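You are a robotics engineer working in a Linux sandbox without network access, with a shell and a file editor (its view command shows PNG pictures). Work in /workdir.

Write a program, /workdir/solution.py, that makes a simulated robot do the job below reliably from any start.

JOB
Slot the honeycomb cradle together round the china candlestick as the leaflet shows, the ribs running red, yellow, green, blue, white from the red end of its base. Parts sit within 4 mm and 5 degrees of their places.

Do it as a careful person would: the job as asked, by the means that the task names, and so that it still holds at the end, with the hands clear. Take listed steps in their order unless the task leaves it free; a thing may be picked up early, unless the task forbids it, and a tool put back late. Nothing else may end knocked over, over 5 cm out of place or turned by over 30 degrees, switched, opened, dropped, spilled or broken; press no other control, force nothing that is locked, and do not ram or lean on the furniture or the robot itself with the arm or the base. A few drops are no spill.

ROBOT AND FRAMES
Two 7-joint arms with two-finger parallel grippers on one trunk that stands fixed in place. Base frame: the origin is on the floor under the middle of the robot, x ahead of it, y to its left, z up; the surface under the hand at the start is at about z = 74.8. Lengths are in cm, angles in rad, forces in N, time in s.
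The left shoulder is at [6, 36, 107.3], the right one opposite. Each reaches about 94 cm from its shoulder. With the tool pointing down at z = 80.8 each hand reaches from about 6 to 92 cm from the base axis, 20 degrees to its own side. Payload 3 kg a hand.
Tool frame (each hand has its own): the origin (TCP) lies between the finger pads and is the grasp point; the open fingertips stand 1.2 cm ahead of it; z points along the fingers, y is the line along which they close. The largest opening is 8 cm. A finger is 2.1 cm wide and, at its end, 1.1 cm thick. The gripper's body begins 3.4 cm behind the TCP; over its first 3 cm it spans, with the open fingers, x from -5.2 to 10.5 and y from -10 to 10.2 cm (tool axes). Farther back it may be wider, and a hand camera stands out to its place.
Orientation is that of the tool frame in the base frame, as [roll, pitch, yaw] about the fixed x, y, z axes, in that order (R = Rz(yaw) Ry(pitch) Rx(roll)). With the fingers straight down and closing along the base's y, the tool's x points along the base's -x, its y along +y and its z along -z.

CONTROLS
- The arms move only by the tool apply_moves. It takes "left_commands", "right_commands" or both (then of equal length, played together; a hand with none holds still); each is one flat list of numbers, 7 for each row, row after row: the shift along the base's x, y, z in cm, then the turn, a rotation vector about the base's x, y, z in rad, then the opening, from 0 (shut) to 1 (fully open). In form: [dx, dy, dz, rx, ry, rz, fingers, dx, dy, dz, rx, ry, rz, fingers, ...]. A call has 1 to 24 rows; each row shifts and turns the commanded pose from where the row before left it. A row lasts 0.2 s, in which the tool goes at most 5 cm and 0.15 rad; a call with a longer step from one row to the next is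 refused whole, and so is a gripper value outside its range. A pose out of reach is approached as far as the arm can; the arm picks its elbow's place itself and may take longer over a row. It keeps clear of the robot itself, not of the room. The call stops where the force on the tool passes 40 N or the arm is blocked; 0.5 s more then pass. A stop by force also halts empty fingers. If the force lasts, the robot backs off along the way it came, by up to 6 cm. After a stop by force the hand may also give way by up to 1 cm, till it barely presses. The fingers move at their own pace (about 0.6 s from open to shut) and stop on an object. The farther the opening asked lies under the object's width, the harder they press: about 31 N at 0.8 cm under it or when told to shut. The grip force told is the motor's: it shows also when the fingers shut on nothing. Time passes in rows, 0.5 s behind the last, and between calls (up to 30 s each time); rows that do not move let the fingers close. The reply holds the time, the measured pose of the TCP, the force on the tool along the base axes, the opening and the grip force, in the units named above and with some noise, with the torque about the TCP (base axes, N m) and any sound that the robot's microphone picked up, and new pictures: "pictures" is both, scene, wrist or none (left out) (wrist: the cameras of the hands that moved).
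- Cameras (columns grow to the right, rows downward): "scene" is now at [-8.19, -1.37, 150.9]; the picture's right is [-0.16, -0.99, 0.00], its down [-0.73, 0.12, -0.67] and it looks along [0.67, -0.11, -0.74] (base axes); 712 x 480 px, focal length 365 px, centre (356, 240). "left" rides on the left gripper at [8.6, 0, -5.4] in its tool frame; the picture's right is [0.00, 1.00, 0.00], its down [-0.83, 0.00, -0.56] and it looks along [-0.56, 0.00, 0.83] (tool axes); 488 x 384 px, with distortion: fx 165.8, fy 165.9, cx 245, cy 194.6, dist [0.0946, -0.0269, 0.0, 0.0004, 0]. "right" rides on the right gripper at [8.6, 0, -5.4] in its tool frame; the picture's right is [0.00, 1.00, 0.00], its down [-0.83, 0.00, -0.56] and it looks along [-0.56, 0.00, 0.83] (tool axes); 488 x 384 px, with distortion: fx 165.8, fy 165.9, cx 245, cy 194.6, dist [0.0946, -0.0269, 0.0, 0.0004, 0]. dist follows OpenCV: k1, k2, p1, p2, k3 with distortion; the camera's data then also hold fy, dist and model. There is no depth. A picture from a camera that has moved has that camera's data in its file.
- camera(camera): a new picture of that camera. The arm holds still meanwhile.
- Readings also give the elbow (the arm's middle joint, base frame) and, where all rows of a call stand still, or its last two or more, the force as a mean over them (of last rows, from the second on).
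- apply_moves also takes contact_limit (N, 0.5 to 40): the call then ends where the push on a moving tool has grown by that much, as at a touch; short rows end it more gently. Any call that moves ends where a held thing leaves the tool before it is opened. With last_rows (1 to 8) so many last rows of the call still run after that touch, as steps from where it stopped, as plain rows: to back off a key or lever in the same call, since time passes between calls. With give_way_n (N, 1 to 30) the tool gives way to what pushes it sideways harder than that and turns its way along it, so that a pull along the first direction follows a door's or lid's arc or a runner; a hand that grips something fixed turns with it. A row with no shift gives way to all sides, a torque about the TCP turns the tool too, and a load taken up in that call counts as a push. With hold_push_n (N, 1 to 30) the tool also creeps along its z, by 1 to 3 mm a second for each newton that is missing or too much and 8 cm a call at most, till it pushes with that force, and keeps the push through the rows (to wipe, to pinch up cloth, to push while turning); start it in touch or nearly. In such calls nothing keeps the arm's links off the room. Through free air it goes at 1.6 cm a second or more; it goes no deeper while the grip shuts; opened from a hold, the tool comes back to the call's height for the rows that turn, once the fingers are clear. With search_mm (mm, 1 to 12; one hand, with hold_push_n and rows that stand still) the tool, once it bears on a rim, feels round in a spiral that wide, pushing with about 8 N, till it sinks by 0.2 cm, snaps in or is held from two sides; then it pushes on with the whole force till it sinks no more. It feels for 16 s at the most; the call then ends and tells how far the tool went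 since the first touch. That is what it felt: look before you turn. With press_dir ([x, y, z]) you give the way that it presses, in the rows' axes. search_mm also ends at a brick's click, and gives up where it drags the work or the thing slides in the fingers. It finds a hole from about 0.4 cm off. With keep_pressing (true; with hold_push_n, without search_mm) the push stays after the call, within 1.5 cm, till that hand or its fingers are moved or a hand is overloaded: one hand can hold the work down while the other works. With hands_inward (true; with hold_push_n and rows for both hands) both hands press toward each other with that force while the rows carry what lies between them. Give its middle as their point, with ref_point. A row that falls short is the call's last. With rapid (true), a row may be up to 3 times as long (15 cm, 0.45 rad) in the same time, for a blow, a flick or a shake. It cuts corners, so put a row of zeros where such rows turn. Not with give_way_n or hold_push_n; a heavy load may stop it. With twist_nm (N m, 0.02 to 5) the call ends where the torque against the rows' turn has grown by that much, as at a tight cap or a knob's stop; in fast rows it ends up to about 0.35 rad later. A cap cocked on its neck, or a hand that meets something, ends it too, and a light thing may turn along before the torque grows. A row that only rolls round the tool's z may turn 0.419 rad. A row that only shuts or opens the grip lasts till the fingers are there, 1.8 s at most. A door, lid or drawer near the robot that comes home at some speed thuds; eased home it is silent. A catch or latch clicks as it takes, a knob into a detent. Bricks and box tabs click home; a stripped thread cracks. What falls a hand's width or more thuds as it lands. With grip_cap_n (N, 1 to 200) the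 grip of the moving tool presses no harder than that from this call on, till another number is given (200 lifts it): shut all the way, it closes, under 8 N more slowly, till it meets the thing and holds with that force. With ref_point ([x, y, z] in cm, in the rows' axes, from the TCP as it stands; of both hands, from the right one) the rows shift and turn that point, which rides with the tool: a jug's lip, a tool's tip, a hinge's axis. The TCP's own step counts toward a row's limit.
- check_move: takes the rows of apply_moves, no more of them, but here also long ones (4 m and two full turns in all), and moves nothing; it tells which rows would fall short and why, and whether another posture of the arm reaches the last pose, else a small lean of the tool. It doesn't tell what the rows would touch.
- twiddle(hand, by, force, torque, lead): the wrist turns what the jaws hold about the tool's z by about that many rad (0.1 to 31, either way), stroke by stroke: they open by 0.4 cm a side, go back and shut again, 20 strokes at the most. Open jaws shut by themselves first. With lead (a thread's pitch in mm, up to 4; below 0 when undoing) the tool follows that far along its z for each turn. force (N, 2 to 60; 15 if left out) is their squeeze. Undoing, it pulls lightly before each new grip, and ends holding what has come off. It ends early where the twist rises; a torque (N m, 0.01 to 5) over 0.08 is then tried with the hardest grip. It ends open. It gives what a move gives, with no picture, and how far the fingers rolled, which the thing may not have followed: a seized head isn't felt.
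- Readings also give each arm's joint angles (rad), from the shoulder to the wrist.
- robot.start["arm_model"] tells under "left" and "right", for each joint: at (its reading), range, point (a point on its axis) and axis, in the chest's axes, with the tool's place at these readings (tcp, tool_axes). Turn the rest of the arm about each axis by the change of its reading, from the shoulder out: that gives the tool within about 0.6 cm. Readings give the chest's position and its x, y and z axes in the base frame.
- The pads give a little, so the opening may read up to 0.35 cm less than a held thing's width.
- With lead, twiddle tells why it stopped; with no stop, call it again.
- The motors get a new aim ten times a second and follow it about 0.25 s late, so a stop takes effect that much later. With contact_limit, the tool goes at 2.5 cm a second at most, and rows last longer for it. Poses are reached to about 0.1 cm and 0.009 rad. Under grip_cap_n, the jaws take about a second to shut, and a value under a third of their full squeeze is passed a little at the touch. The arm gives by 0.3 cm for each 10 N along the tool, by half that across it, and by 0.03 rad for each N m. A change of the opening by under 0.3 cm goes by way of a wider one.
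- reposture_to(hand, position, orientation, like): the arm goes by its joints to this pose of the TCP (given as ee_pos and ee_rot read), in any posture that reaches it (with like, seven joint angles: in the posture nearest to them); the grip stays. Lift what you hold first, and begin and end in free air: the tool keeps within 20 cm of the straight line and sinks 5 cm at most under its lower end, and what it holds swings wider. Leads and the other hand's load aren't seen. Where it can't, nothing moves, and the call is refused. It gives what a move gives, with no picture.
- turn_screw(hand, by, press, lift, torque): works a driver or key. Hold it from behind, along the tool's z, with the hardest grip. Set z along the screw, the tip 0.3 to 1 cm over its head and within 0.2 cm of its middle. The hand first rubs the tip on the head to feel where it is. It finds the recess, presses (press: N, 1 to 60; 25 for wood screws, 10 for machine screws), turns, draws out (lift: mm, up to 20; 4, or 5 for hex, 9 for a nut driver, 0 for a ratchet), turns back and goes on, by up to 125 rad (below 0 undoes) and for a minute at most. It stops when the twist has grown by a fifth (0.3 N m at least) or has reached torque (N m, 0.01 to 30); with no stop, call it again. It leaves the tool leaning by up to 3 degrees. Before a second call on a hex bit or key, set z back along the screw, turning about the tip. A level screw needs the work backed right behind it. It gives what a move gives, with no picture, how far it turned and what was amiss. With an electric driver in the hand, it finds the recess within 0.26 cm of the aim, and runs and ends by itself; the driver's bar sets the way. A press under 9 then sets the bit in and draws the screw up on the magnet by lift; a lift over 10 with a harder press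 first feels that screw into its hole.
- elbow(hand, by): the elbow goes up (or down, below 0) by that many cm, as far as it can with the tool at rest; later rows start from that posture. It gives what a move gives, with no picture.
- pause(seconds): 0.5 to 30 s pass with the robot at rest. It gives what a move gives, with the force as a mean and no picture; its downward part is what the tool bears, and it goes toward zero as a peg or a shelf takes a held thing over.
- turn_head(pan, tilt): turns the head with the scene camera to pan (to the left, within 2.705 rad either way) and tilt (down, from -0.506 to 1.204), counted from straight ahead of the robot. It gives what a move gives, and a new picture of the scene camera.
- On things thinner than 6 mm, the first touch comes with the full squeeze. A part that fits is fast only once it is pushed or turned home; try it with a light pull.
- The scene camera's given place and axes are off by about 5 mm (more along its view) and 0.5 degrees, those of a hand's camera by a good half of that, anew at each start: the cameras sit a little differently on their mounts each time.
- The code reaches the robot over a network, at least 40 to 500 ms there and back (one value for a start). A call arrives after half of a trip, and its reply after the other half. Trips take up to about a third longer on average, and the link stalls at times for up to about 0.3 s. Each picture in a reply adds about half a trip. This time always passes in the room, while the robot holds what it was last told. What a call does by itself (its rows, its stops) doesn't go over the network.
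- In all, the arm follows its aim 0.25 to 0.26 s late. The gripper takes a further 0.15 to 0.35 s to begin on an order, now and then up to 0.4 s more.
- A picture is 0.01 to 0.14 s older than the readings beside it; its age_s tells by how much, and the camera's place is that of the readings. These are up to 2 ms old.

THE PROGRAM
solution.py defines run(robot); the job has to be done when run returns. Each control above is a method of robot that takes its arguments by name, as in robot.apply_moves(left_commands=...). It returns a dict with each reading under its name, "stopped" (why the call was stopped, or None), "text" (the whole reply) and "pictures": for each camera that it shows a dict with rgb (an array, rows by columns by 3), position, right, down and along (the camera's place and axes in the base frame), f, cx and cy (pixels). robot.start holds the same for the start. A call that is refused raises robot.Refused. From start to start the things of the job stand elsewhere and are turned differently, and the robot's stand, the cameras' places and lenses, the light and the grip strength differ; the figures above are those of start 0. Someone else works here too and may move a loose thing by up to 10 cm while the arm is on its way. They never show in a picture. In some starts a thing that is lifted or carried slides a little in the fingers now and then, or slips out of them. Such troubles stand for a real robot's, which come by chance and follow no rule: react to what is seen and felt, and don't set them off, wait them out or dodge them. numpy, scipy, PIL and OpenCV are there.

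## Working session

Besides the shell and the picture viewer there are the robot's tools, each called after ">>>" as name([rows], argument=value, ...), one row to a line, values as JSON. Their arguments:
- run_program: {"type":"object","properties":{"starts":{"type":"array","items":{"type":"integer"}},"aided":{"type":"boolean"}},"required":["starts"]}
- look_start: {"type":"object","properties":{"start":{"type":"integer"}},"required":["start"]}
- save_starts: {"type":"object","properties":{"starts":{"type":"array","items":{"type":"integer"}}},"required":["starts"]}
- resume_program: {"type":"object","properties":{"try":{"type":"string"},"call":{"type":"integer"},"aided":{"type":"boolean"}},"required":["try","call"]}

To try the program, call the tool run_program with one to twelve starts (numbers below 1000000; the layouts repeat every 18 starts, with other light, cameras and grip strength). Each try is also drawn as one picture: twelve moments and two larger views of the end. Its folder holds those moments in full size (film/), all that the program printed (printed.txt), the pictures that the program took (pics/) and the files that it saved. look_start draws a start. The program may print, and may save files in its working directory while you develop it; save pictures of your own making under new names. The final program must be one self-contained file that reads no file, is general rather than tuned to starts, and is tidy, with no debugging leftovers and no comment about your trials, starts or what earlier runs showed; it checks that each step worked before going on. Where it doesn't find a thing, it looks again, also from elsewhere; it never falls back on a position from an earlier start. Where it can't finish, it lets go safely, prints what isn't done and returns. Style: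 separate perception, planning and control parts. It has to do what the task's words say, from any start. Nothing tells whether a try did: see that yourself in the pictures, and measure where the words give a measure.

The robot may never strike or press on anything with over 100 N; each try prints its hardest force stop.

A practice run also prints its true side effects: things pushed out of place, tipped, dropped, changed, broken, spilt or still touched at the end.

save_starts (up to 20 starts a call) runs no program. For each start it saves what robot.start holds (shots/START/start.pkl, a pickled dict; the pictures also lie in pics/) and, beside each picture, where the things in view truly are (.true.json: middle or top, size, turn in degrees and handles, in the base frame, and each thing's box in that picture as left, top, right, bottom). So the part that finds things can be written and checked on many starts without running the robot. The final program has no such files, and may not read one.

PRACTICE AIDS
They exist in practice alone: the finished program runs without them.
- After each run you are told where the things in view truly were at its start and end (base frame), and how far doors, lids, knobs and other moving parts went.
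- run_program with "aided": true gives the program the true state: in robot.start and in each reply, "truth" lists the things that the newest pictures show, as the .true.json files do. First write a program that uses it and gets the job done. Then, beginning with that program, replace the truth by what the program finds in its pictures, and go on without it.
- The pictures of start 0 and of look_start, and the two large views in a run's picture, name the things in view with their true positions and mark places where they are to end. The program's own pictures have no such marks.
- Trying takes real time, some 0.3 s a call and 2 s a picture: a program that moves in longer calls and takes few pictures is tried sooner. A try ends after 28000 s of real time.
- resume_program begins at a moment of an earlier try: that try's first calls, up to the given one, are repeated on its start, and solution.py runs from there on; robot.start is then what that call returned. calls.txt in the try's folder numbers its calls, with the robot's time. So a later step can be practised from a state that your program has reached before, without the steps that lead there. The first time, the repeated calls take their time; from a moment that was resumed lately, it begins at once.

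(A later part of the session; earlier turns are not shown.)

```bash
cd /workdir; cat src/c_perception.py
```

```text
# ======================================================================================================
# Perception
# ======================================================================================================

HUES = {"card": (16, 37, 0.38), "red": (-14, 12, 0.4), "yellow": (40, 65, 0.42), "green": (100, 168, 0.24),
        "china": (174, 206, 0.16), "blue": (208, 245, 0.34)}  # from, to, least saturation
STANDING_PLAY = (0.4, 0.4, 0.08, 0.01, 0.003, 0.03)  # cm along and rad about the axes of a part that stands free
SEATED_PLAY = (0.4, 0.4, 0.4, 0.01, 0.03, 0.02)  # the same for one that has been set into the cradle
SURE = 0.08  # the support from which a part counts as seen
DEBUG = None


class View:
    """A picture, and the place that it was taken from."""

    def __init__(self, picture, tool=None, opening=8.0, mount=None):
        self.lens = np.array([[picture["f"], 0, picture["cx"]], [0, picture.get("fy", picture["f"]), picture["cy"]],
                              [0, 0, 1]])
        self.distortion = np.asarray(picture.get("dist", np.zeros(5)), float)
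        axes = np.transpose([picture["right"], picture["down"], picture["along"]])
        self.camera = make_pose(picture["position"], Rotation.from_matrix(axes).as_matrix())
        self.tool = tool
        rgb = np.asarray(picture["rgb"], np.float32) + 1
        self.free = np.ones(rgb.shape[:2], np.uint8)
        if tool is not None:
            self._mask_gripper(opening)
        if mount is not None:
            self.camera = tool @ mount
        plain = rgb[(rgb.min(2) > 0.7 * rgb.max(2)) & (rgb.max(2) > 60) & (rgb.max(2) < 245)]
        cast = np.median(plain / plain.mean(1, keepdims=True), axis=0) if len(plain) > 100 else np.ones(3)
        self.image = (rgb / cast).astype(np.float32)
        self.tones = np.log(cv2.GaussianBlur(self.image, (0, 0), 0.6) + 25)

    def _mask_gripper(self, opening):
        for box in finger_boxes(self.tool, opening):
            corners = box[:3] + (np.array(list(itertools.product((-1, 1), repeat=3))) * box[3:6]) @ box[6:].reshape(3, 3)
            cv2.fillConvexPoly(self.free, cv2.convexHull(self.pixels(corners)[0].astype(np.int32)), 0)
        self.free[int(self.lens[1, 2] + 0.72 * self.lens[1, 1]):] = 0
        self.free = cv2.erode(self.free, np.ones((11, 11), np.uint8), borderValue=0)

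    @property
    def eye(self):
        return self.camera[:3, 3]

    def pixels(self, points):
        """Where points appear, and whether the picture shows that place."""
        local = (points - self.eye) @ self.camera[:3, :3]
        x, y = (local[..., i] / np.maximum(local[..., 2], 1e-3) for i in (0, 1))
        k1, k2, p1, p2, k3 = self.distortion
        r2 = np.minimum(x * x + y * y, 3.3)
        radial = 1 + r2 * (k1 + r2 * (k2 + r2 * k3))
        u = (x * radial + 2 * p1 * x * y + p2 * (r2 + 2 * x * x)) * self.lens[0, 0] + self.lens[0, 2]
        v = (y * radial + 2 * p2 * x * y + p1 * (r2 + 2 * y * y)) * self.lens[1, 1] + self.lens[1, 2]
        rows, columns = self.free.shape
        row, column = np.clip(v, 0, rows - 1).astype(int), np.clip(u, 0, columns - 1).astype(int)
        shown = (r2 < 3.3) & (local[..., 2] > 1) & (u > 0) & (v > 0) & (u < columns - 1) & (v < rows - 1)
        return np.stack([u, v], -1), shown & (self.free[row, column] > 0)

    def tint(self, colour):
        """How far each pixel has this colour, from 0 to 1."""
        hue, saturation, value = cv2.split(cv2.cvtColor(self.image, cv2.COLOR_RGB2HSV))
        if colour == "white":
            return (saturation < 0.2) * np.clip(2 * value / np.median(value) - 2.4, 0, 1)
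        low, high, least = HUES[colour]
        return (((hue - low) % 360 < high - low) & (saturation > least)).astype(np.float32)

    def rays(self, pixels):
        """Directions of pixels in the camera's frame."""
        flat = cv2.undistortPointsIter(np.reshape(pixels, (-1, 1, 2)).astype(float), self.lens, self.distortion,
                                       None, None, (3, 30, 1e-9))[:, 0]
        return unit(np.column_stack([flat, np.ones(len(flat))]))


def sample(image, pixels):
    return cv2.remap(image, pixels.astype(np.float32), None, cv2.INTER_LINEAR, borderMode=cv2.BORDER_REPLICATE)


def matched_rays(views):
    """Features seen in two views each, as the views' numbers and the rays in their cameras' frames."""
    sift, matcher, features = cv2.SIFT_create(contrastThreshold=0.012), cv2.BFMatcher(), []
    for view in views:
        grey = np.clip(view.image.mean(2) * 130 / np.mean(view.image), 0, 255).astype(np.uint8)
        grey, free = (cv2.resize(image, None, fx=2, fy=2, interpolation=way)
                      for image, way in ((grey, cv2.INTER_CUBIC), (view.free, cv2.INTER_NEAREST)))
        points, codes = sift.detectAndCompute(grey, free)
        features.append((view.rays((np.array([p.pt for p in points]) + 0.25) / 2 - 0.5), codes))
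    pairs = [(i, j, *features[i][0][best.queryIdx], *features[j][0][best.trainIdx])
             for i, j in itertools.combinations(range(len(views)), 2)
             if np.linalg.norm(views[i].eye - views[j].eye) > 2
             for best, second in matcher.knnMatch(features[i][1], features[j][1], k=2)
             if best.distance < 0.75 * second.distance]
    pairs = np.reshape(pairs, (-1, 8))
    return pairs[:, 0].astype(int), pairs[:, 1].astype(int), pairs[:, 2:5], pairs[:, 5:]


def calibrate(views):
    """The camera's pose on the tool, from the need that rays to the same feature meet.

    Returns it with the features' places."""
    first, second, rays_a, rays_b = matched_rays(views)
    tools = np.array([view.tool for view in views])
    nominal = inverse(views[0].tool) @ views[0].camera

    def mount(change):
        return nominal @ make_pose(change[:3], matrix(change[3:]))

    def lines(change):
        cameras = tools @ mount(change)
        return [(cameras[i, :3, 3], np.einsum("nij,nj->ni", cameras[i, :3, :3], rays))
                for i, rays in ((first, rays_a), (second, rays_b))]

    def misses(change):
        (eye_a, a), (eye_b, b) = lines(change)
        plane_a, plane_b = np.cross(eye_b - eye_a, a), np.cross(eye_b - eye_a, b)
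        return views[0].lens[0, 0] * (plane_a * b).sum(1) / np.sqrt((plane_a ** 2 + plane_b ** 2).sum(1))

    change = np.zeros(6)
    for tolerance in (10, 4, 2, 1.2):
        good = np.abs(misses(change)) < tolerance
        change = least_squares(lambda x: np.append(misses(x)[good], x * np.repeat((0.3, 15), 3)), change,
                               loss="cauchy", f_scale=tolerance / 4).x
    (eye_a, a), (eye_b, b) = lines(change)
    normal = np.cross(a, b)
    depth = (np.cross(eye_b - eye_a, b) * normal).sum(1) / np.maximum((normal ** 2).sum(1), 1e-9)
    good &= (np.linalg.norm(normal, axis=1) > 0.12) & (depth > 5)
    return mount(change), (eye_a + depth[:, None] * a)[good]


class EdgeScan:
    """How strongly the views show edges beside the visible edges of some parts, across each of them."""

    def __init__(self, parts, views, others, reach):
        self.offsets = np.arange(-reach, reach + 0.1, 0.5)  # in pixels
        rows = [self._scan(part, view, [*parts, *others]) + (k, n)
                for k, part in enumerate(parts) for n, view in enumerate(views)]
        self.points, self.across, self.strength = (np.concatenate([row[i] for row in rows]) for i in range(3))
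        self.part, self.view = (np.concatenate([np.full(len(row[0]), row[i]) for row in rows]) for i in (3, 4))

    def _scan(self, part, view, things):
        points, across = part.shape.edges(apply(inverse(part.pose), view.eye))
        points, across = apply(part.pose, points), across @ part.pose[:3, :3].T
        shown = view.pixels(points)[1]
        for thing in things:
            if not shown.any():
                break
            local = inverse(thing.pose)
            shown[shown] = ~thing.shape.hides(apply(local, points[shown]), apply(local, view.eye))
        points, across = points[shown], across[shown]
        if not len(points):
            return points, across, np.zeros((0, len(self.offsets)))
        at = view.pixels(points)[0]
        along = unit(view.pixels(points + 0.01 * np.cross(across, unit(points - view.eye)))[0] - at)
        normal = along[:, ::-1] * (1, -1)
        pixels_per_cm = ((view.pixels(points + 0.01 * across)[0] - at) * normal).sum(1) * 100
        steps = np.arange(self.offsets[0] - 0.5, self.offsets[-1] + 0.6, 0.5)
        line = at[:, None] + steps[:, None] * normal[:, None]
        tones = np.mean([sample(view.tones, line + aside * along[:, None]) for aside in (-1.2, 0, 1.2)], axis=0)
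        change = tones[:, 2:] - tones[:, :-2]
        change = np.linalg.norm(2 * change - change.mean(2, keepdims=True), axis=2)
        return points, across * pixels_per_cm[:, None], change / (change + 0.12)

    def levers(self, frame, rows=slice(None)):
        """Pixels that each point moves across its edge for a shift (cm) and a turn (rad) in a frame's axes."""
        across = self.across[rows] @ frame[:3, :3]
        return np.hstack([across, np.cross(apply(inverse(frame), self.points[rows]), across)])

    def score(self, moves):
        """The mean strength under the points when they are moved by so many pixels, for each column of moves."""
        cells = np.clip(np.rint((moves - self.offsets[0]) * 2), 0, len(self.offsets) - 1).astype(int)
        return np.take_along_axis(self.strength, cells, 1).mean(0)

    def nearest(self, within):
        """For each point, the offset of the best edge near it and how much to trust that."""
        left, middle, right = self.strength[:, :-2], self.strength[:, 1:-1], self.strength[:, 2:]
        worth = middle * (middle > left) * (middle >= right) * np.exp(-0.5 * (self.offsets[1:-1] / within) ** 2)
        best = np.arange(len(worth)), worth.argmax(1)
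        bend = np.minimum(left[best] + right[best] - 2 * middle[best], -1e-6)
        return self.offsets[1:-1][best[1]] + np.clip(0.25 * (left[best] - right[best]) / bend, -0.25, 0.25), worth[best]


def moved(pose, change):
    return pose @ make_pose(change[:3], matrix(change[3:]))


def adjust(groups, views, others, play, with_mounts=()):
    """Moves groups of parts, each as one body, till their edges lie on those in the views.

    play gives how far a group is expected to be off along and about the axes of its first part.  with_mounts
    lists sets of views from one hand, whose camera's pose on the tool is then adjusted too."""
    parts = [part for group in groups for part in group]
    group_of = np.array([k for k, group in enumerate(groups) for _ in group])
    bodies = len(groups) + len(with_mounts)
    stiffness = np.concatenate([1 / np.square(play)] * len(groups) + [np.repeat((4, 1e4), 3)] * len(with_mounts))
    total = np.zeros(6 * bodies)
    for within in (1.5, 1.1, 0.8, 0.6):
        scan = EdgeScan(parts, views, others, 4)
        offsets, trust = scan.nearest(within)
        levers = np.zeros((len(offsets), bodies, 6))
        for k, group in enumerate(groups):
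            rows = group_of[scan.part] == k
            levers[rows, k] = scan.levers(group[0].pose, rows)
        for k, shared in enumerate(with_mounts, len(groups)):
            for view in shared:
                rows = scan.view == views.index(view)
                levers[rows, k] = -scan.levers(view.camera, rows)
        levers, change = levers.reshape(len(offsets), 6 * bodies), np.zeros(6 * bodies)
        for _ in range(4):
            weights = 0.5 * trust / (1 + ((offsets - levers @ change) / (0.6 * within)) ** 2)
            change = np.linalg.solve(levers.T @ (weights[:, None] * levers) + np.diag(stiffness),
                                     levers.T @ (weights * offsets) - stiffness * total)
        total += change
        for group, step in zip(groups, change.reshape(-1, 6)):
            motion = moved(group[0].pose, step) @ inverse(group[0].pose)
            for part in group:
                part.pose = motion @ part.pose
        for shared, step in zip(with_mounts, change.reshape(-1, 6)[len(groups):]):
            for view in shared:
                view.camera = moved(view.camera, step)


def slide_to_fit(parts, views, others, reach):
    """Moves parts as one body to where their edges fit best, within a reach along and about the first one's axes."""
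    scan = EdgeScan(parts, views, others, 14)
    if not len(scan.points):
        return
    levers = scan.levers(parts[0].pose)[::1 + len(scan.points) // 1500]
    scan.strength = ndimage.gaussian_filter1d(scan.strength[::1 + len(scan.points) // 1500], 1.2, axis=1)
    counts = np.ceil(np.multiply(reach, np.sqrt(np.mean(levers ** 2, axis=0))) / 0.7).astype(int).clip(0, 8)
    changes = np.array(list(itertools.product(*(np.arange(-n, n + 1) * r / max(n, 1) for n, r in zip(counts, reach)))))
    scores = np.concatenate([scan.score(levers @ some.T) for some in np.array_split(changes, 1 + len(changes) // 500)])
    motion = moved(parts[0].pose, changes[scores.argmax()]) @ inverse(parts[0].pose)
    for part in parts:
        part.pose = motion @ part.pose


def evidence(part, views, others):
    """How much better the views show edges under the part's own than beside them, summed, and how much they show."""
    scan = EdgeScan([part], views, others, 4)
    on_edge = np.abs(scan.offsets) < 0.6
    gain = scan.strength[:, on_edge].mean(1) - scan.strength[:, ~on_edge].mean(1)
    weights = np.minimum(np.linalg.norm(scan.across, axis=1) / 10, 1) ** 2
    return gain @ weights, weights.sum()


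def support(part, views, others):
    """How well the views bear out a part's pose: about 0 where it is not."""
    gain, amount = evidence(part, views, others)
    return gain / (amount + 20)


def slide_along(part, views, others, play):
    """Moves a part to where it fits best along its own line, anywhere on which its long edges would fit."""
    trials = {way: replace(part, pose=part.pose @ shift(way)) for way in range(-10, 11, 2)}
    for trial in trials.values():
        slide_to_fit([trial], views, others, (1.0, 0.0, 0.0, 0.0, 0.0, 0.0))
    gains = {way: max(evidence(trial, views, others)[0], 0.0) for way, trial in trials.items()}
    best = trials[max(trials, key=lambda way: 0.96 * gains[way] if way else gains[way] + 0.5)]
    if np.linalg.norm(best.top - part.top) > 0.6:
        part.pose = best.pose
        adjust([[part]], views, others, play)


def best_views(part, views, count=6):
    """The views that show the part largest."""
    points = apply(part.pose, part.shape.points[::7])
    sizes = [view.pixels(points)[1] @ np.linalg.norm(points - view.eye, axis=1) ** -2 for view in views]
    return [views[k] for k in np.argsort(sizes)[::-1][:count]]


class Chart:
    """A level plane above the bench, on which views are laid out as if seen from above."""
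    CELL = 0.2

    def __init__(self, views, area, level):
        x, y = np.meshgrid(np.arange(*area[:2], self.CELL), np.arange(*area[2:], self.CELL))
        self.points, self.sheets = np.dstack([x, y, np.full_like(x, level)]).astype(np.float32), []
        for view in views:
            pixels, shown = view.pixels(self.points)
            distance = np.linalg.norm(view.eye - self.points, axis=2)
            weight = ((view.eye[2] - level) / distance / np.maximum(distance / 22, 1)) ** 2
            weight *= cv2.erode(shown.astype(np.uint8), np.ones((5, 5), np.uint8))
            self.sheets.append((view, pixels.astype(np.float32), weight.astype(np.float32)))

    def share(self, colour):
        """The share of the views in which each place has this colour."""
        return (sum(weight * sample(view.tint(colour), pixels) for view, pixels, weight in self.sheets)
                / (sum(weight for *_, weight in self.sheets) + 1e-3))

    def vacant(self, parts):
        """Where none of the parts stands."""
        vacant = np.ones(self.points.shape[:2], np.float32)
        for part in parts:
            local, bounds = apply(inverse(part.pose), self.points)[..., :2], part.shape.bounds[:, :2]
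            vacant[((local > bounds[0] - 1.2) & (local < bounds[1] + 1.2)).all(2)] = 0
        return vacant

    def grain(self):
        """For a heading, how much the edges in the views run along it (above 0) or across it (below 0)."""
        total = 0
        for view, pixels, weight in self.sheets:
            along_y, along_x = np.gradient(sample(view.tones, pixels), axis=(0, 1))
            slope = along_x + 1j * along_y
            total = total - weight * (slope ** 2).sum(2) / ((np.abs(slope) ** 2).sum(2) + 0.01)
        total /= sum(weight for *_, weight in self.sheets) + 0.2
        return lambda yaw: (total * np.exp(-2j * np.radians(yaw))).real.astype(np.float32)

    def best_fits(self, layer, stencil, count):
        """The poses at which a stencil of weighted rectangles (x0, x1, y0, y1, weight) covers the most of a layer."""
        half = int(np.abs(np.array(stencil)[:, :4]).max() * 1.2 / self.CELL)
        x, y = np.meshgrid(*[np.arange(-half, half + 1) * self.CELL] * 2)
        best, yaws = np.full(self.points.shape[:2], -np.inf), np.zeros(self.points.shape[:2])
        for yaw in range(0, 180, 3):
            cosine, sine = turn("z", yaw)[:2, 0]
            u, v = cosine * x + sine * y, cosine * y - sine * x
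            patches = [((x0 < u) & (u < x1) & (y0 < v) & (v < y1), weight) for x0, x1, y0, y1, weight in stencil]
            kernel = sum(patch * np.float32(weight / patch.sum()) for patch, weight in patches)
            score = cv2.filter2D(layer(yaw), -1, kernel, borderType=cv2.BORDER_CONSTANT)
            yaws[score > best], best = yaw, np.maximum(score, best)
        fits = []
        for _ in range(count):
            cell = np.unravel_index(best.argmax(), best.shape)
            fits.append(shift(*self.points[cell]) @ turn("z", yaws[cell]))
            local = np.abs(apply(inverse(fits[-1]), self.points))
            best[(local[..., 0] < 4) & (local[..., 1] < 1.2)] = -np.inf
        return fits


def rim_stencil(kind):
    """Edges run along the sides of a board's rim, and across it at its ends and in its cells."""
    half, height = BOARD[kind]
    spans = np.sort([x for x, z in outline(kind, "") if z == height]).reshape(-1, 2)
    strips = [(x0, x1, y - wide, y + wide, weight / len(spans)) for x0, x1 in spans for y, wide, weight in
              ((0.5, 0.15, 1), (-0.5, 0.15, 1), (0, 0.2, -1), (1.15, 0.25, -0.3), (-1.15, 0.25, -0.3))]
    return strips + [(x - 0.2, x + 0.2, -0.5, 0.5, -min(0.2, 1.2 / spans.size)) for x in spans.ravel()]


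def find_base(views, area):
    """The base: a large plain sheet of card with a red patch at one end."""
    chart = Chart(views, area, BASE_LEVEL)
    card, red = chart.share("card"), chart.share("red")
    plain = cv2.erode(card, np.ones((3, 3), np.uint8))
    pose = chart.best_fits(lambda yaw: plain, [(-11, 11, -8.5, 8.5, 1), (-14.5, 14.5, 11, 14, -0.2),
                                               (-14.5, 14.5, -14, -11, -0.2), (-14.5, 14.5, -8.5, 8.5, 0.5)], 1)[0]
    local = apply(inverse(pose), chart.points)
    inside = (np.abs(local[..., 0]) < 17) & (np.abs(local[..., 1]) < 4.5)
    patch = inside & (red > 0.5) & (np.abs(local[..., 0]) > 9)
    if card[inside].mean() < 0.6 or patch.sum() * chart.CELL ** 2 < 5:
        return None
    x, y, _ = np.median(local[patch], axis=0)
    return Part("base", pose=pose @ shift(x - 13 * np.sign(x), y) @ turn("z", 180 * (x > 0)), seated=True)


def proposals(part, views, level, area, known):
    """Poses at which the views may show a part like this one, upright on the bench or in a rack."""
    kind, colour = part.kind, part.colour
    if kind == "stick":
        chart = Chart(views, area, level + REST_LEVEL)
        china = chart.share("china")
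        pose = chart.best_fits(lambda yaw: china, [(-11.5, 11.5, -1, 1, 1), (-13, 13, 3, 5, -0.3),
                                                   (-13, 13, -5, -3, -0.3)], 1)[0]
        return [pose, pose @ turn("z", 180)]
    half, height = BOARD[kind]
    poses = []
    for floor in (RACK_LEVEL, BENCH_LEVEL):
        chart = Chart(views, area, level + floor + height)
        vacant = chart.vacant(known)
        if colour:
            tape = np.sqrt(chart.share(colour)) * vacant
            fits = chart.best_fits(lambda yaw: tape, [(TAPE[0], half, -0.5, 0.5, 1), (-half, -TAPE[0], -0.5, 0.5, 1),
                                                      (-5.5, 5.5, -0.5, 0.5, -1), (-8, 8, 1, 2, -2),
                                                      (-8, 8, -2, -1, -2)], 3)
        else:
            grain, card = chart.grain(), cv2.dilate(chart.share("card"), np.ones((7, 7), np.uint8)) ** 2 * vacant
            fits = chart.best_fits(lambda yaw: grain(yaw) * card, rim_stencil(kind), 8)
        poses += [raised(pose, -height) for pose in fits]
    return poses


def settle(part, views, others, reach=(1.0, 0.4, 0.0, 0.0, 0.0, 0.03)):
    """Fits a standing part to the views, and tells how well they bear it out."""
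    views = best_views(part, views)
    slide_to_fit([part], views, others, reach)
    adjust([[part]], views, others, STANDING_PLAY)
    return support(part, views, others)


def remeasure(part, views, others):
    """Fits a part that stands upright or leans in its rack, and tells how well the views bear it out."""
    views, start, height = best_views(part, views), levelled(part.pose), part.shape.bounds[1, 2]
    trial = replace(part, pose=start)
    settle(trial, views, others)
    slide_along(trial, views, others, STANDING_PLAY)
    best = support(trial, views, others), levelled(trial.pose)
    for lean, pivot in itertools.product((RACK_LEAN, -RACK_LEAN), (0, height)) if height > 4 else ():
        trial.pose = start @ shift(z=pivot) @ turn("x", lean) @ shift(z=-pivot)
        score = 0.8 * settle(trial, views, others, (1.0, 0.4, 0.0, 0.04, 0.0, 0.03))
        if score > best[0]:
            best = score, levelled(trial.pose) @ turn("x", lean_of(trial.pose))
    if DEBUG: print('   remeasure', round(best[0], 2), round(lean_of(best[1])))
    score, part.pose = best
    return score


def support_near(part, view, others):
    """How well one view bears out that the part still stands about where it did."""
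    trial = replace(part)
    adjust([[trial]], [view], others, STANDING_PLAY)
    if DEBUG: print('   still', round(support(trial, [view], others), 2))
    return support(trial, [view], others)


def seat_error(part, views, others):
    """A part's pose in its seat's frame as the views show it, home or caught on the way there, or None."""
    if not views:
        return None
    slope, fits = np.degrees(1.0 / part.shape.bounds[1, 0]), []
    for height, pitch in ((0.0, 0.0), (1.7, 0.0), (1.0, slope), (1.0, -slope)):
        trial = replace(part, pose=part.pose @ shift(z=height) @ turn("y", pitch))
        slide_to_fit([trial], views, others, (0.8, 0.3, 0.8, 0.0, 0.04, 0.0))
        adjust([[trial]], views, others, SEATED_PLAY)
        fits.append((evidence(trial, views, others)[0] * (0.72 if height else 1.0), trial))
    best = max(fits, key=lambda fit: fit[0])[1]
    slide_along(best, views, others, SEATED_PLAY)
    if DEBUG: print('   seat', part.name, (inverse(part.pose) @ best.pose)[:3, 3], np.degrees(rotvec((inverse(part.pose) @ best.pose)[:3, :3])), round(support(best, views, others), 2))
    return inverse(part.pose) @ best.pose if support(best, views, others) > SURE else None


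def find_parts(bench, views, area, wanted, fit=settle):
    """Gives a pose to each of the wanted parts that the views show, the best fits first."""
    def looks(part):
        return part.colour or part.kind

    for _, alike in itertools.groupby(sorted(wanted, key=looks), looks):
        alike, known = list(alike), bench.placed()
        guesses = [Part(kind, alike[0].colour, pose) for pose in proposals(alike[0], views, bench.level, area, known)
                   for kind in sorted({part.kind for part in alike})]
        scored = sorted(((fit(guess, views, known), guess) for guess in guesses), key=lambda pair: -pair[0])
        for score, guess in scored:
            part = next((part for part in alike if part.pose is None and part.kind == guess.kind), None)
            if DEBUG: DEBUG.append((guess, score))
            if part and score > SURE and gap(guess.solid(), np.vstack([p.solid() for p in bench.placed()])) > -0.3:
                part.pose = guess.pose


def sort_ribs(bench, views):
    """Tells lower from upper ribs by their cut-outs.  In doubt, a rib is taken to be like those next to it."""
    ribs = [part for part in bench.placed() if part.colour]

    def lowerness(rib):
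        trials = [Part(kind, rib.colour, raised(rib.pose, BOARD[rib.kind][1] - BOARD[kind][1])) for kind in ("lower", "upper")]
        return np.subtract(*(evidence(trial, best_views(rib, views), bench.placed(rib))[0] for trial in trials))

    own = {rib: lowerness(rib) for rib in ribs}
    votes = {rib: own[rib] + 0.3 * sum(own[other] for other in ribs if other is not rib
                                       and np.linalg.norm(other.pose[:3, 3] - rib.pose[:3, 3]) < 8) for rib in ribs}
    if DEBUG: print('lowerness', np.round(sorted(own.values())))
    for colour in COLOURS:
        lower, upper = (part for part in bench.parts if part.colour == colour)
        if votes.get(lower, 0) < votes.get(upper, 0):
            lower.pose, upper.pose = (raised(rib.pose, lift) if rib in ribs else None
                                      for rib, lift in ((upper, 0.2), (lower, -0.2)))


def likely_leaflet(bench):
    """A box round all the room behind the base in which the leaflet's board may stand."""
    return boxes(shift(*bench.spot(17, 0, BENCH_LEVEL)) @ turn("y", 29), (0, 12, -44, 18, 0, LEAFLET[1]))


def unknown_bench(base):
    """The bench round a base, with room set aside for all that may stand on it."""
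    bench = Bench(base)
    bench.fixtures = [bench.blanket(8.0), likely_leaflet(bench)]
    return bench


def find_leaflet(cloud, bench):
    """A box round the leaflet's board, which is the steep plane that most features lie in, or None."""
    cloud = cloud[(np.abs(cloud - bench.spot(28, 0, 13)) < (24, 50, 14)).all(1)]
    for part in bench.placed():
        local = apply(inverse(part.pose), cloud)
        cloud = cloud[((local < part.shape.bounds[0] - 1) | (local > part.shape.bounds[1] + 1)).any(1)]
    if len(cloud) < 40:
        return None
    corners = cloud[np.random.default_rng(0).integers(len(cloud), size=(600, 3))]
    normals = unit(np.cross(corners[:, 1] - corners[:, 0], corners[:, 2] - corners[:, 0]))
    inliers = np.abs(cloud @ normals.T - (corners[:, 0] * normals).sum(1)) < 0.5
    inliers &= (np.abs(normals[:, 2]) < 0.7) & (np.abs(normals[:, 0]) > 0.4)
    points = cloud[inliers[:, inliers.sum(0).argmax()]]
    if len(points) < 40:
        return None
    normal = np.linalg.svd(points - points.mean(0), full_matrices=False)[2][2]
    normal *= np.sign(normal[0])
    sideways = unit(np.cross((0, 0, 1), normal))
    upward = np.cross(normal, sideways)
    foot = points.mean(0) - upward * (points[:, 2].mean() - bench.level - BENCH_LEVEL) / upward[2]
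    right, left = np.percentile((points - foot) @ sideways, (1, 99))
    unseen = max(LEAFLET[0] - (left - right) - 2.0, 3.0)
    if DEBUG: print(len(points), len(cloud), 'foot', foot, 'normal', normal, 'span', left - right, 'ends', foot + sideways * left, foot + sideways * right)
    return boxes(make_pose(foot, np.transpose([normal, sideways, upward])),
                 (-0.2, 3.0, right - unseen, left + unseen, 0, LEAFLET[1]))


def read_bench(bench, views):
    """Finds the parts in both hands' views, and fits the parts and the cameras' mounts to each other."""
    everything = [view for hand in HANDS for view in views[hand]]

    def find(*kinds):
        find_parts(bench, everything, bench.area, [p for p in bench.parts if p.kind in kinds and p.pose is None])

    def fit_all():
        adjust([[part] for part in bench.placed()], everything, [], (0.5, 0.5, 0.4, 0.01, 0.005, 0.03), views.values())

    bench.base = find_base(everything, bench.surroundings) or bench.base
    settle(bench.base, everything, [], (1.0, 1.0, 0.3, 0.0, 0.0, 0.05))
    find("stick", "lower", "upper")
    fit_all()
    sort_ribs(bench, everything)
    fit_all()
    find("wall")
    find("rail")
    fit_all()
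```

```bash
cd /workdir; cat src/d_plan.py src/e_control.py
```

```text
# ======================================================================================================
# Planning
# ======================================================================================================

SHOULDER = {hand: np.array([6.0, 36.0 * side, 107.3]) for hand, side in SIDE.items()}
UPPER_ARM, FOREARM = 32.7, 39.3
ARM_FOLDED, ARM_LENGTH = 22.5, 71.3  # shoulder to wrist, a little inside what the elbow allows
HAND_BODY = [(-2.0, 2.0, -8.4, 7.0, -3.4, -2.3), (-3.1, 3.1, -8.4, 7.0, -3.4, -2.7),
             (-3.5, 3.5, -10.2, 10.2, -4.0, -3.35), (-4.5, 4.5, -10.2, 10.2, -12.6, -4.0),
             (-5.3, -4.0, -3.0, 3.0, -9.0, -4.4), (6.5, 10.5, -2.3, 2.3, -9.0, -4.5),
             (0.0, 9.0, -2.3, 2.3, -13.0, -6.8), (-5.0, 5.0, -5.0, 5.0, -28.0, -12.6)]
SLACK = 0.8  # how much wider than a part the fingers stand when they pass over it


def wrist_centre(hand, tool):
    root = tool[:3, 3] - 20.7 * tool[:3, 2]
    inward = SHOULDER[hand] - root
    return root + 8.8 * unit(inward - tool[:3, 2] * (inward @ tool[:3, 2]))


def stretch(hand, tool):
    return np.linalg.norm(wrist_centre(hand, tool) - SHOULDER[hand])


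def bend(hand, tool):
    """How far the fingers point below the forearm, in rad.  Near zero the wrist flips over."""
    reach = wrist_centre(hand, tool) - SHOULDER[hand]
    length, ahead = np.linalg.norm(reach), unit(reach)
    up = unit((0, 0, 1) - ahead * ahead[2])
    dip = 0.21 + np.arccos(np.clip((FOREARM ** 2 + length ** 2 - UPPER_ARM ** 2) / (2 * FOREARM * length), -1, 1))
    return np.arctan2(-tool[:3, 2] @ up, tool[:3, 2] @ ahead) - dip


def easy_yaw(hand, tool):
    """The turn about the vertical at which the last joint stands in the middle of its range."""
    return heading(tool[:3, 3] - SHOULDER[hand]) - 45 * SIDE[hand]


def split_yaw(hand, tool):
    """The tool's turn about the vertical, counted the way the wrist takes to it, and the tilt that remains."""
    x, y, z, w = Rotation.from_matrix(tool[:3, :3] @ DOWN[:3, :3].T).as_quat()
    middle = easy_yaw(hand, tool)
    yaw = middle + (2 * np.degrees(np.arctan2(z, w)) - middle + 180) % 360 - 180
    return yaw, rotvec((turn("z", -yaw) @ tool @ DOWN.T)[:3, :3])


def upright(hand, tool):
    return shift(*tool[:3, 3]) @ turn("z", split_yaw(hand, tool)[0]) @ DOWN


def reachable(hand, tool):
    return (ARM_FOLDED < stretch(hand, tool) < ARM_LENGTH and bend(hand, tool) > -0.8
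            and abs(split_yaw(hand, tool)[0] - easy_yaw(hand, tool)) < 158)


def pulled_in(hand, tool, spare=1.0):
    """The pose drawn toward the shoulder till the arm has some length to spare."""
    for _ in range(60):
        if stretch(hand, tool) < ARM_LENGTH - spare:
            break
        tool = shift(*0.7 * unit(SHOULDER[hand][:2] - tool[:2, 3])) @ tool
    return tool


def between(hand, start, end, step=4.5, step_degrees=8.0):
    """Poses from start to end along a straight line, turning the way that the wrist allows."""
    (yaw_a, tilt_a), (yaw_b, tilt_b) = split_yaw(hand, start), split_yaw(hand, end)
    angle = np.hypot(yaw_b - yaw_a, np.degrees(np.linalg.norm(tilt_b - tilt_a)))
    count = int(max(1, np.ceil(np.linalg.norm(end[:3, 3] - start[:3, 3]) / step), np.ceil(angle / step_degrees)))
    return [make_pose(start[:3, 3] + t * (end[:3, 3] - start[:3, 3]),
                      turn("z", yaw_a + t * (yaw_b - yaw_a))[:3, :3] @ matrix(tilt_a + t * (tilt_b - tilt_a))
                      @ DOWN[:3, :3]) for t in np.arange(1, count + 1) / count]


def follow(hand, start, waypoints, step=4.5, step_degrees=8.0):
    return [pose for a, b in zip([start, *waypoints], waypoints) for pose in between(hand, a, b, step, step_degrees)]


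def finger_boxes(tool, opening):
    inner = opening / 2
    return boxes(tool, [(-wide, wide, *sorted((side * inner, side * (inner + thick))), back, front)
                        for side in (1, -1)
                        for wide, thick, back, front in ((1.1, 1.1, -0.4, 1.2), (1.2, 2.1, -3.4, -0.39))])


def hand_boxes(hand, tool, opening):
    wrist = boxes(shift(*wrist_centre(hand, tool)), (-6.5, 6.5, -6.5, 6.5, -6, 6))
    return np.vstack([finger_boxes(tool, opening), boxes(tool, HAND_BODY), wrist])


def route(hand, start, end, bench, opening, load=None, grasp=None):
    """Waypoints up from start, across and down to end that keep the hand and its load clear, or None."""
    obstacles = bench.obstacles(without=load)

    def swept(poses):
        sags = [turn("y", sag) @ inverse(grasp) for sag in (-load.sag, load.sag)] if load else []
        held = [load.solid(pose @ sag) for pose in poses for sag in sags]
        return np.vstack([hand_boxes(hand, pose, opening) for pose in poses] + held)

    def lifted(pose, height):
        return raised(pose, max(0.0, height - pose[2, 3]))

    least_bend = min(0.2, bend(hand, start) - 0.05, bend(hand, end) - 0.05)
    hubs = [None] + [bench.spot(ahead, left * SIDE[hand], 0) for ahead, left in ((-2, 12), (-12, 20), (4, 0), (8, 20))]
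    for rise, hub, straighten in itertools.product((8, 11, 14, 17, 20, 23, 27), hubs, (False, True)):
        first, last = lifted(start, bench.level + rise), lifted(end, bench.level + rise)
        middle = [upright(hand, pose) if straighten else pose.copy() for pose in (first, last)]
        for pose in middle if hub is not None else ():
            pose[:3, 3] = *hub[:2], max(first[2, 3], last[2, 3])
        waypoints = [first, *middle, last] if straighten or hub is not None else [first, last]
        poses = follow(hand, first, waypoints[1:], 3.0, 12.0)
        if not all(ARM_FOLDED < stretch(hand, pose) < ARM_LENGTH + 0.5 and bend(hand, pose) > least_bend
                   for pose in poses):
            continue
        room, things = obstacles[:3], np.vstack([obstacles[3:], bench.blanket(4.0)])
        if (gap(swept(poses), room) > min(1.5, gap(swept([first, last]), room) - 0.1)
                and gap(swept(poses + [first] * (rise < 20)), things) > 1.5):
            return [*waypoints, end]
    return None


@dataclass
class Transfer:
    """One way to take a part from where it is to a goal."""
    hand: str
    grasp: np.ndarray    # the tool in the part's frame
    source: np.ndarray   # the part when the fingers have shut on it
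    goal: np.ndarray     # the part when it is let go
    opening: float
    cost: float
    upward: np.ndarray   # the part's own up before it is touched

    @property
    def pick(self):
        return self.source @ self.grasp

    @property
    def approach(self):
        return shift(*(2.0 + self.opening / 2) * self.upward) @ self.pick

    @property
    def lifted(self):
        return shift(*2.5 * unit(self.source[:3, 2] + (0, 0, 1))) @ self.pick

    @property
    def place(self):
        return self.goal @ self.grasp

    def hover(self, entry):
        return raised(self.place, entry + 1.6)


def board_grasps(kind):
    """Grasps on a board's upper edge as (tool in the board's frame, cost), from good to poor."""
    half, height = BOARD[kind]
    spots = {"wall": (2.25, 6.75, 11.4), "lower": (4.2, half - 0.25), "upper": (0.0, 4.5, half - 0.25),
             "rail": (0.0, 2.6, 5.5, 8.0, half - 0.6)}[kind]
    for along in sorted({sign * a for a in spots for sign in (1, -1)}):
        outward = np.sign(along)
        for tilt in (0, 10, 22, 28, 35, 50) if abs(along) > 4.3 else (0,):
            for flip, depth in itertools.product((0, 180), (0.8, 0.25, 0.1, -0.1)):
                if depth < 0.25 and tilt == 0:
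                    continue
                tool = shift(along, 0, height - depth) @ turn("y", outward * tilt) @ turn("z", flip) @ DOWN
                camera_outside = tilt > 0 and tool[2, 0] < 0
                yield tool, 0.25 * abs(along) + 0.05 * tilt + 1.5 * (0.8 - depth) + 0.6 * camera_outside


def stick_grasps():
    """Grasps across the candlestick's flank: near its balance point, and slim enough to pass between the walls."""
    for flip in (0, 180):
        yield shift(1.3, 0, 0.5) @ turn("z", flip) @ DOWN, 0.0


def transfers(part, goals, bench):
    """All ways to take the part to one of the goals that fit the arms and the room, the best first."""
    obstacles = bench.obstacles(without=part)
    is_stick = part.kind == "stick"
    in_rack = part.pose[2, 3] > bench.level + (BENCH_LEVEL + RACK_LEVEL) / 2
    leans = (0, 8, 16) if is_stick else (0, 4, 7, 10) if in_rack else (0, 6, 12, 20, 30)
    ends = [(goal @ turn("z", spin) @ turn("x", lean), 0.5 * abs(lean) + 0.01 * k) for k, goal in enumerate(goals)
            for spin in ((0,) if is_stick else (0, 180)) for lean in ((0, 2.5, -2.5) if part.kind == "wall" else (0,))]
    tipped, upward, found = lean_of(part.pose), part.pose[:3, 2], []
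    for grasp, grasp_cost in stick_grasps() if is_stick else board_grasps(part.kind):
        if gap(boxes(grasp, HAND_BODY), part.solid(np.eye(4))) < (-0.7 if is_stick else 0.3):
            continue
        for hand in HANDS:
            places = []
            for goal, cost in ends:
                tool = goal @ grasp
                if reachable(hand, tool) and reachable(hand, raised(tool, 10)):
                    clear = 1.0 if is_stick else gap(hand_boxes(hand, tool, part.width + SLACK), obstacles)
                    if clear > 0.05:
                        places.append((goal, cost + pose_cost(hand, tool, clear)))
            for lean in sorted({sign * a for a in leans for sign in (1, -1)}) if places else ():
                source = part.pose @ turn("x", lean - tipped)
                tool = source @ grasp
                sway = np.sin(np.radians(abs(lean - tipped))) * (grasp[2, 3] + 0.5)
                opening = part.width + SLACK + 2 * sway + 0.8 * is_stick
                if (opening > 8.0 or not reachable(hand, tool)
                        or stretch(hand, source @ shift(z=12) @ grasp) > ARM_LENGTH + 0.3):
                    continue
                passing = [hand_boxes(hand, shift(*up * upward) @ tool, opening) for up in (0, 3, 6, 10)]
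                clear = gap(np.vstack(passing + [part.solid(source @ shift(z=2))]), obstacles)
                if clear < 0.05:
                    continue
                cost = grasp_cost + 0.22 * abs(lean - tipped) + pose_cost(hand, tool, clear)
                for goal, place_cost in places:
                    spin = abs(split_yaw(hand, tool)[0] - split_yaw(hand, goal @ grasp)[0])
                    found.append(Transfer(hand, grasp, source, goal, opening, cost + place_cost + 0.006 * spin, upward))
    return sorted(found, key=lambda way: way.cost)


def pose_cost(hand, tool, clear):
    """What counts against a pose: little room, an arm at its limits or across, a wrist straight or wound up."""
    wound = max(0.0, abs(split_yaw(hand, tool)[0] - easy_yaw(hand, tool)) - 125)
    reach = stretch(hand, tool)
    return (max(0.0, 0.8 - clear) + 0.5 * max(0.0, reach - 69.5, 25.0 - reach) + 0.02 * reach + 0.02 * wound
            + 3 * max(0.0, 0.35 - bend(hand, tool)) + 0.12 * max(0.0, -SIDE[hand] * tool[1, 3] - 10))


def standing_spots(part, bench):
    """Free places for a board: on the bench's front edge, and where a board of its length has left a rack."""
    spots = [shift(*bench.spot(-12.4, 25 * side, BENCH_LEVEL)) @ turn("z", 90) for side in (1, -1)]
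    spots += [gone.pose for gone in bench.vacated if gone.shape.bounds[1, 0] == part.shape.bounds[1, 0]]
    return [spot for spot in spots if gap(part.solid(spot), bench.obstacles()[3:]) > 1.2]


def stepping_stones(part, goals, bench):
    """The few free places from which a board is easiest to take on to one of the goals."""
    costs = []
    for spot in standing_spots(part, bench) if part.kind in BOARD else ():
        there = replace(part, pose=spot)
        ways = transfers(there, goals, bench.with_parts([there if p is part else p for p in bench.parts]))
        costs += [(way.cost, spot) for way in ways[:1]]
    return [spot for _, spot in sorted(costs, key=lambda pair: pair[0])[:2]]


def shut_in(rail, pose, bench):
    """Whether a rail at this pose would be hard for the hands to reach once the rest of the cradle stands."""
    there = replace(rail, pose=pose)
    later = bench.with_parts([there] + [Part(part.kind, part.colour, bench.cradle @ seat) for part in bench.parts
                                        if part.kind != "rail" for seat in seats(part.kind, part.colour)])
    ways = transfers(there, [bench.cradle @ seat for seat in seats("rail")], later)
    return len(ways) < 8 or ways[0].cost > 11


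def tamping_strokes(hand, part, point, bench):
    """Strokes of the shut fingers' tips down on to a seated board's rim, those nearest to a point first."""
    obstacles, (half, height), poses = bench.obstacles(without=part), BOARD[part.kind], []
    for grasp, cost in board_grasps(part.kind):
        tip = apply(grasp, [(x, 0, 1.2) for x in np.linspace(-0.9, 0.9, 7)])
        tool = part.pose @ shift(z=height - tip[np.abs(tip[:, 0]) < half, 2].min()) @ grasp
        if reachable(hand, tool) and gap(hand_boxes(hand, tool, 0.0), obstacles) > 0.05:
            poses.append((np.linalg.norm(tool[:3, 3] - point) + cost + pose_cost(hand, tool, 1.0), tool))
    return [(raised(tool, 1.6), raised(tool, -0.4)) for _, tool in sorted(poses, key=lambda pair: pair[0])[:8]]


def stick_shoves(seat, offset):
    """Strokes of the shut fingers that bring the candlestick's end from this offset back to its place."""
    side = np.sign(offset)
    return [[seat @ shift(side * along, 0, 2.25) @ turn("z", flip) @ DOWN for along in (13.4 + abs(offset), 12.35)]
            for flip in (0, 180)]


def viewpoint(camera, yaw, tilt):
    """The tool pose that puts its camera at a point.  With a tilt of 34 degrees the camera looks straight down."""
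    return shift(*camera) @ turn("z", yaw) @ turn("y", tilt) @ DOWN @ shift(-8.6, 0, 5.4)


def viewpoints(hand, point, height, bench, yaw, tilt):
    """Tool poses from which the hand's camera sees a point, those most like the one asked for first."""
    obstacles, found = bench.obstacles(), []
    for more, lean, veer in itertools.product((0, 3, 7), (34, 22, 10, 0), range(-180, 180, 30)):
        back = (height + more) * np.tan(np.radians(max(20.0 - lean, -5.0)))
        camera = point + apply(turn("z", yaw + veer), (-back, 0, height + more))
        camera[1] = np.clip(camera[1], bench.cradle[1, 3] - 36, bench.cradle[1, 3] + 33)
        wanted = viewpoint(camera, yaw + veer, lean)
        tool = pulled_in(hand, wanted)
        short = np.linalg.norm(tool - wanted)
        if short < 6 + 2 * more and reachable(hand, tool) and bend(hand, tool) > 0.25:
            spin = abs(split_yaw(hand, tool)[0] - yaw)
            found.append((0.3 * more + 0.5 * short + 0.05 * abs(lean - tilt) + 0.012 * spin
                          + pose_cost(hand, tool, 1.0), tool))
    return (tool for _, tool in sorted(found, key=lambda pair: pair[0])
            if gap(hand_boxes(hand, tool, 8.0), obstacles) > 1.6)


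def parking(hand, middle):
    """A pose beside the robot that leaves the bench to the other hand and to the head's camera."""
    return shift(37, SIDE[hand] * np.clip(44 + SIDE[hand] * middle, 40, 56), 117) @ DOWN
# ======================================================================================================
# Control
# ======================================================================================================

class Arms:
    """Moves the hands between poses and keeps the newest readings."""

    def __init__(self, robot):
        self.robot = robot
        self.state = dict(robot.start)
        self.opening = {hand: 8.0 for hand in HANDS}

    def pose(self, hand):
        return make_pose(self.state[f"{hand}_ee_pos"],
                         Rotation.from_euler("xyz", self.state[f"{hand}_ee_rot"]).as_matrix())

    def width(self, hand):
        return self.state[f"{hand}_grip_width"]

    def _rows(self, hand, poses):
        """Rows through the poses.  Steps too small for the arm to take are carried over to the next row."""
        rows, at = [], self.pose(hand)
        for pose in poses:
            step, spin = pose[:3, 3] - at[:3, 3], rotvec(pose[:3, :3] @ at[:3, :3].T)
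            step *= np.linalg.norm(step) > 0.055
            spin *= np.linalg.norm(spin) > 0.0055
            rows.append([*step, *spin, self.opening[hand] / 8])
            at = make_pose(at[:3, 3] + step, matrix(spin) @ at[:3, :3])
        return rows

    def _still(self, hand, count):
        return [[0.0] * 6 + [self.opening[hand] / 8]] * count

    def _play(self, hand, rows, **options):
        """Runs the rows and tells whether all of them ran."""
        for first in range(0, len(rows), 24):
            commands = [float(value) for row in rows[first:first + 24] for value in row]
            self.state.update(self.robot.apply_moves(**{f"{hand}_commands": commands}, **options))
            if self.state["stopped"]:
                return False
        return True

    def can_follow(self, hand, waypoints):
        rows = self._rows(hand, follow(hand, self.pose(hand), waypoints, 200.0, 80.0))[:24]
        try:
            reply = self.robot.check_move(**{f"{hand}_commands": [float(v) for row in rows for v in row]})
        except self.robot.Refused:
            return False
        return "fall short" not in reply["text"]

    def move(self, hand, waypoints, step=4.5, opening=None):
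        """Goes through free air and tells whether the hand arrived."""
        if opening is not None:
            self.opening[hand] = min(8.0, opening)
        rows = self._rows(hand, follow(hand, self.pose(hand), waypoints, step)) + self._still(hand, 1)
        return self._play(hand, rows) and np.linalg.norm(self.pose(hand)[:3, 3] - waypoints[-1][:3, 3]) < 1.0

    def align(self, hand, goal):
        """Takes out the last millimetre.  A small turn is made as a larger one there and back."""
        for _ in range(2):
            at = self.pose(hand)
            off, spin = goal[:3, 3] - at[:3, 3], rotvec(goal[:3, :3] @ at[:3, :3].T)
            if np.linalg.norm(off[:2]) < 0.06 and abs(off[2]) < 0.15 and np.linalg.norm(spin) < 0.004:
                return
            detour = [make_pose(at[:3, 3], matrix(-0.007 * unit(spin)) @ at[:3, :3])]
            poses = (detour if 0.003 < np.linalg.norm(spin) < 0.006 else []) + between(hand, at, goal, 1.0)
            self._play(hand, self._rows(hand, poses) + self._still(hand, 2))

    def feel(self, hand, goal, limit, step=0.4):
        """Goes slowly to the goal, slower at the end, or to where something pushes back.  Returns the way left."""
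        poses = between(hand, self.pose(hand), goal, step / 2, 4.0)
        self._play(hand, self._rows(hand, poses[1:-4:2] + poses[-4:]), contact_limit=limit)
        return np.linalg.norm(goal[:3, 3] - self.pose(hand)[:3, 3])

    def grip(self, hand, opening):
        self.opening[hand] = min(8.0, opening)
        self._play(hand, self._still(hand, 3))
        return self.width(hand)

    def rise(self, hand, height):
        return self.move(hand, [raised(self.pose(hand), height)], 1.5)

    def untwist(self, hand):
        """Where the arm has wound itself up, takes it to the same pose in a posture like its first."""
        joints, first = self.state[f"{hand}_joint angles"], self.robot.start[f"{hand}_joint angles"]
        if joints[5] < 0.1 or abs(joints[4]) > 1.9 or abs(joints[0] + joints[2]) > 2.0:
            try:
                self.state.update(self.robot.reposture_to(hand=hand, position=self.state[f"{hand}_ee_pos"],
                                                          orientation=self.state[f"{hand}_ee_rot"], like=first))
            except self.robot.Refused:
                pass

    def turn_head(self, pan, tilt):
        return self.robot.turn_head(pan=pan, tilt=tilt)["pictures"]["scene"]

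    def picture(self, camera):
        return self.robot.camera(camera=camera)["pictures"][camera]
```

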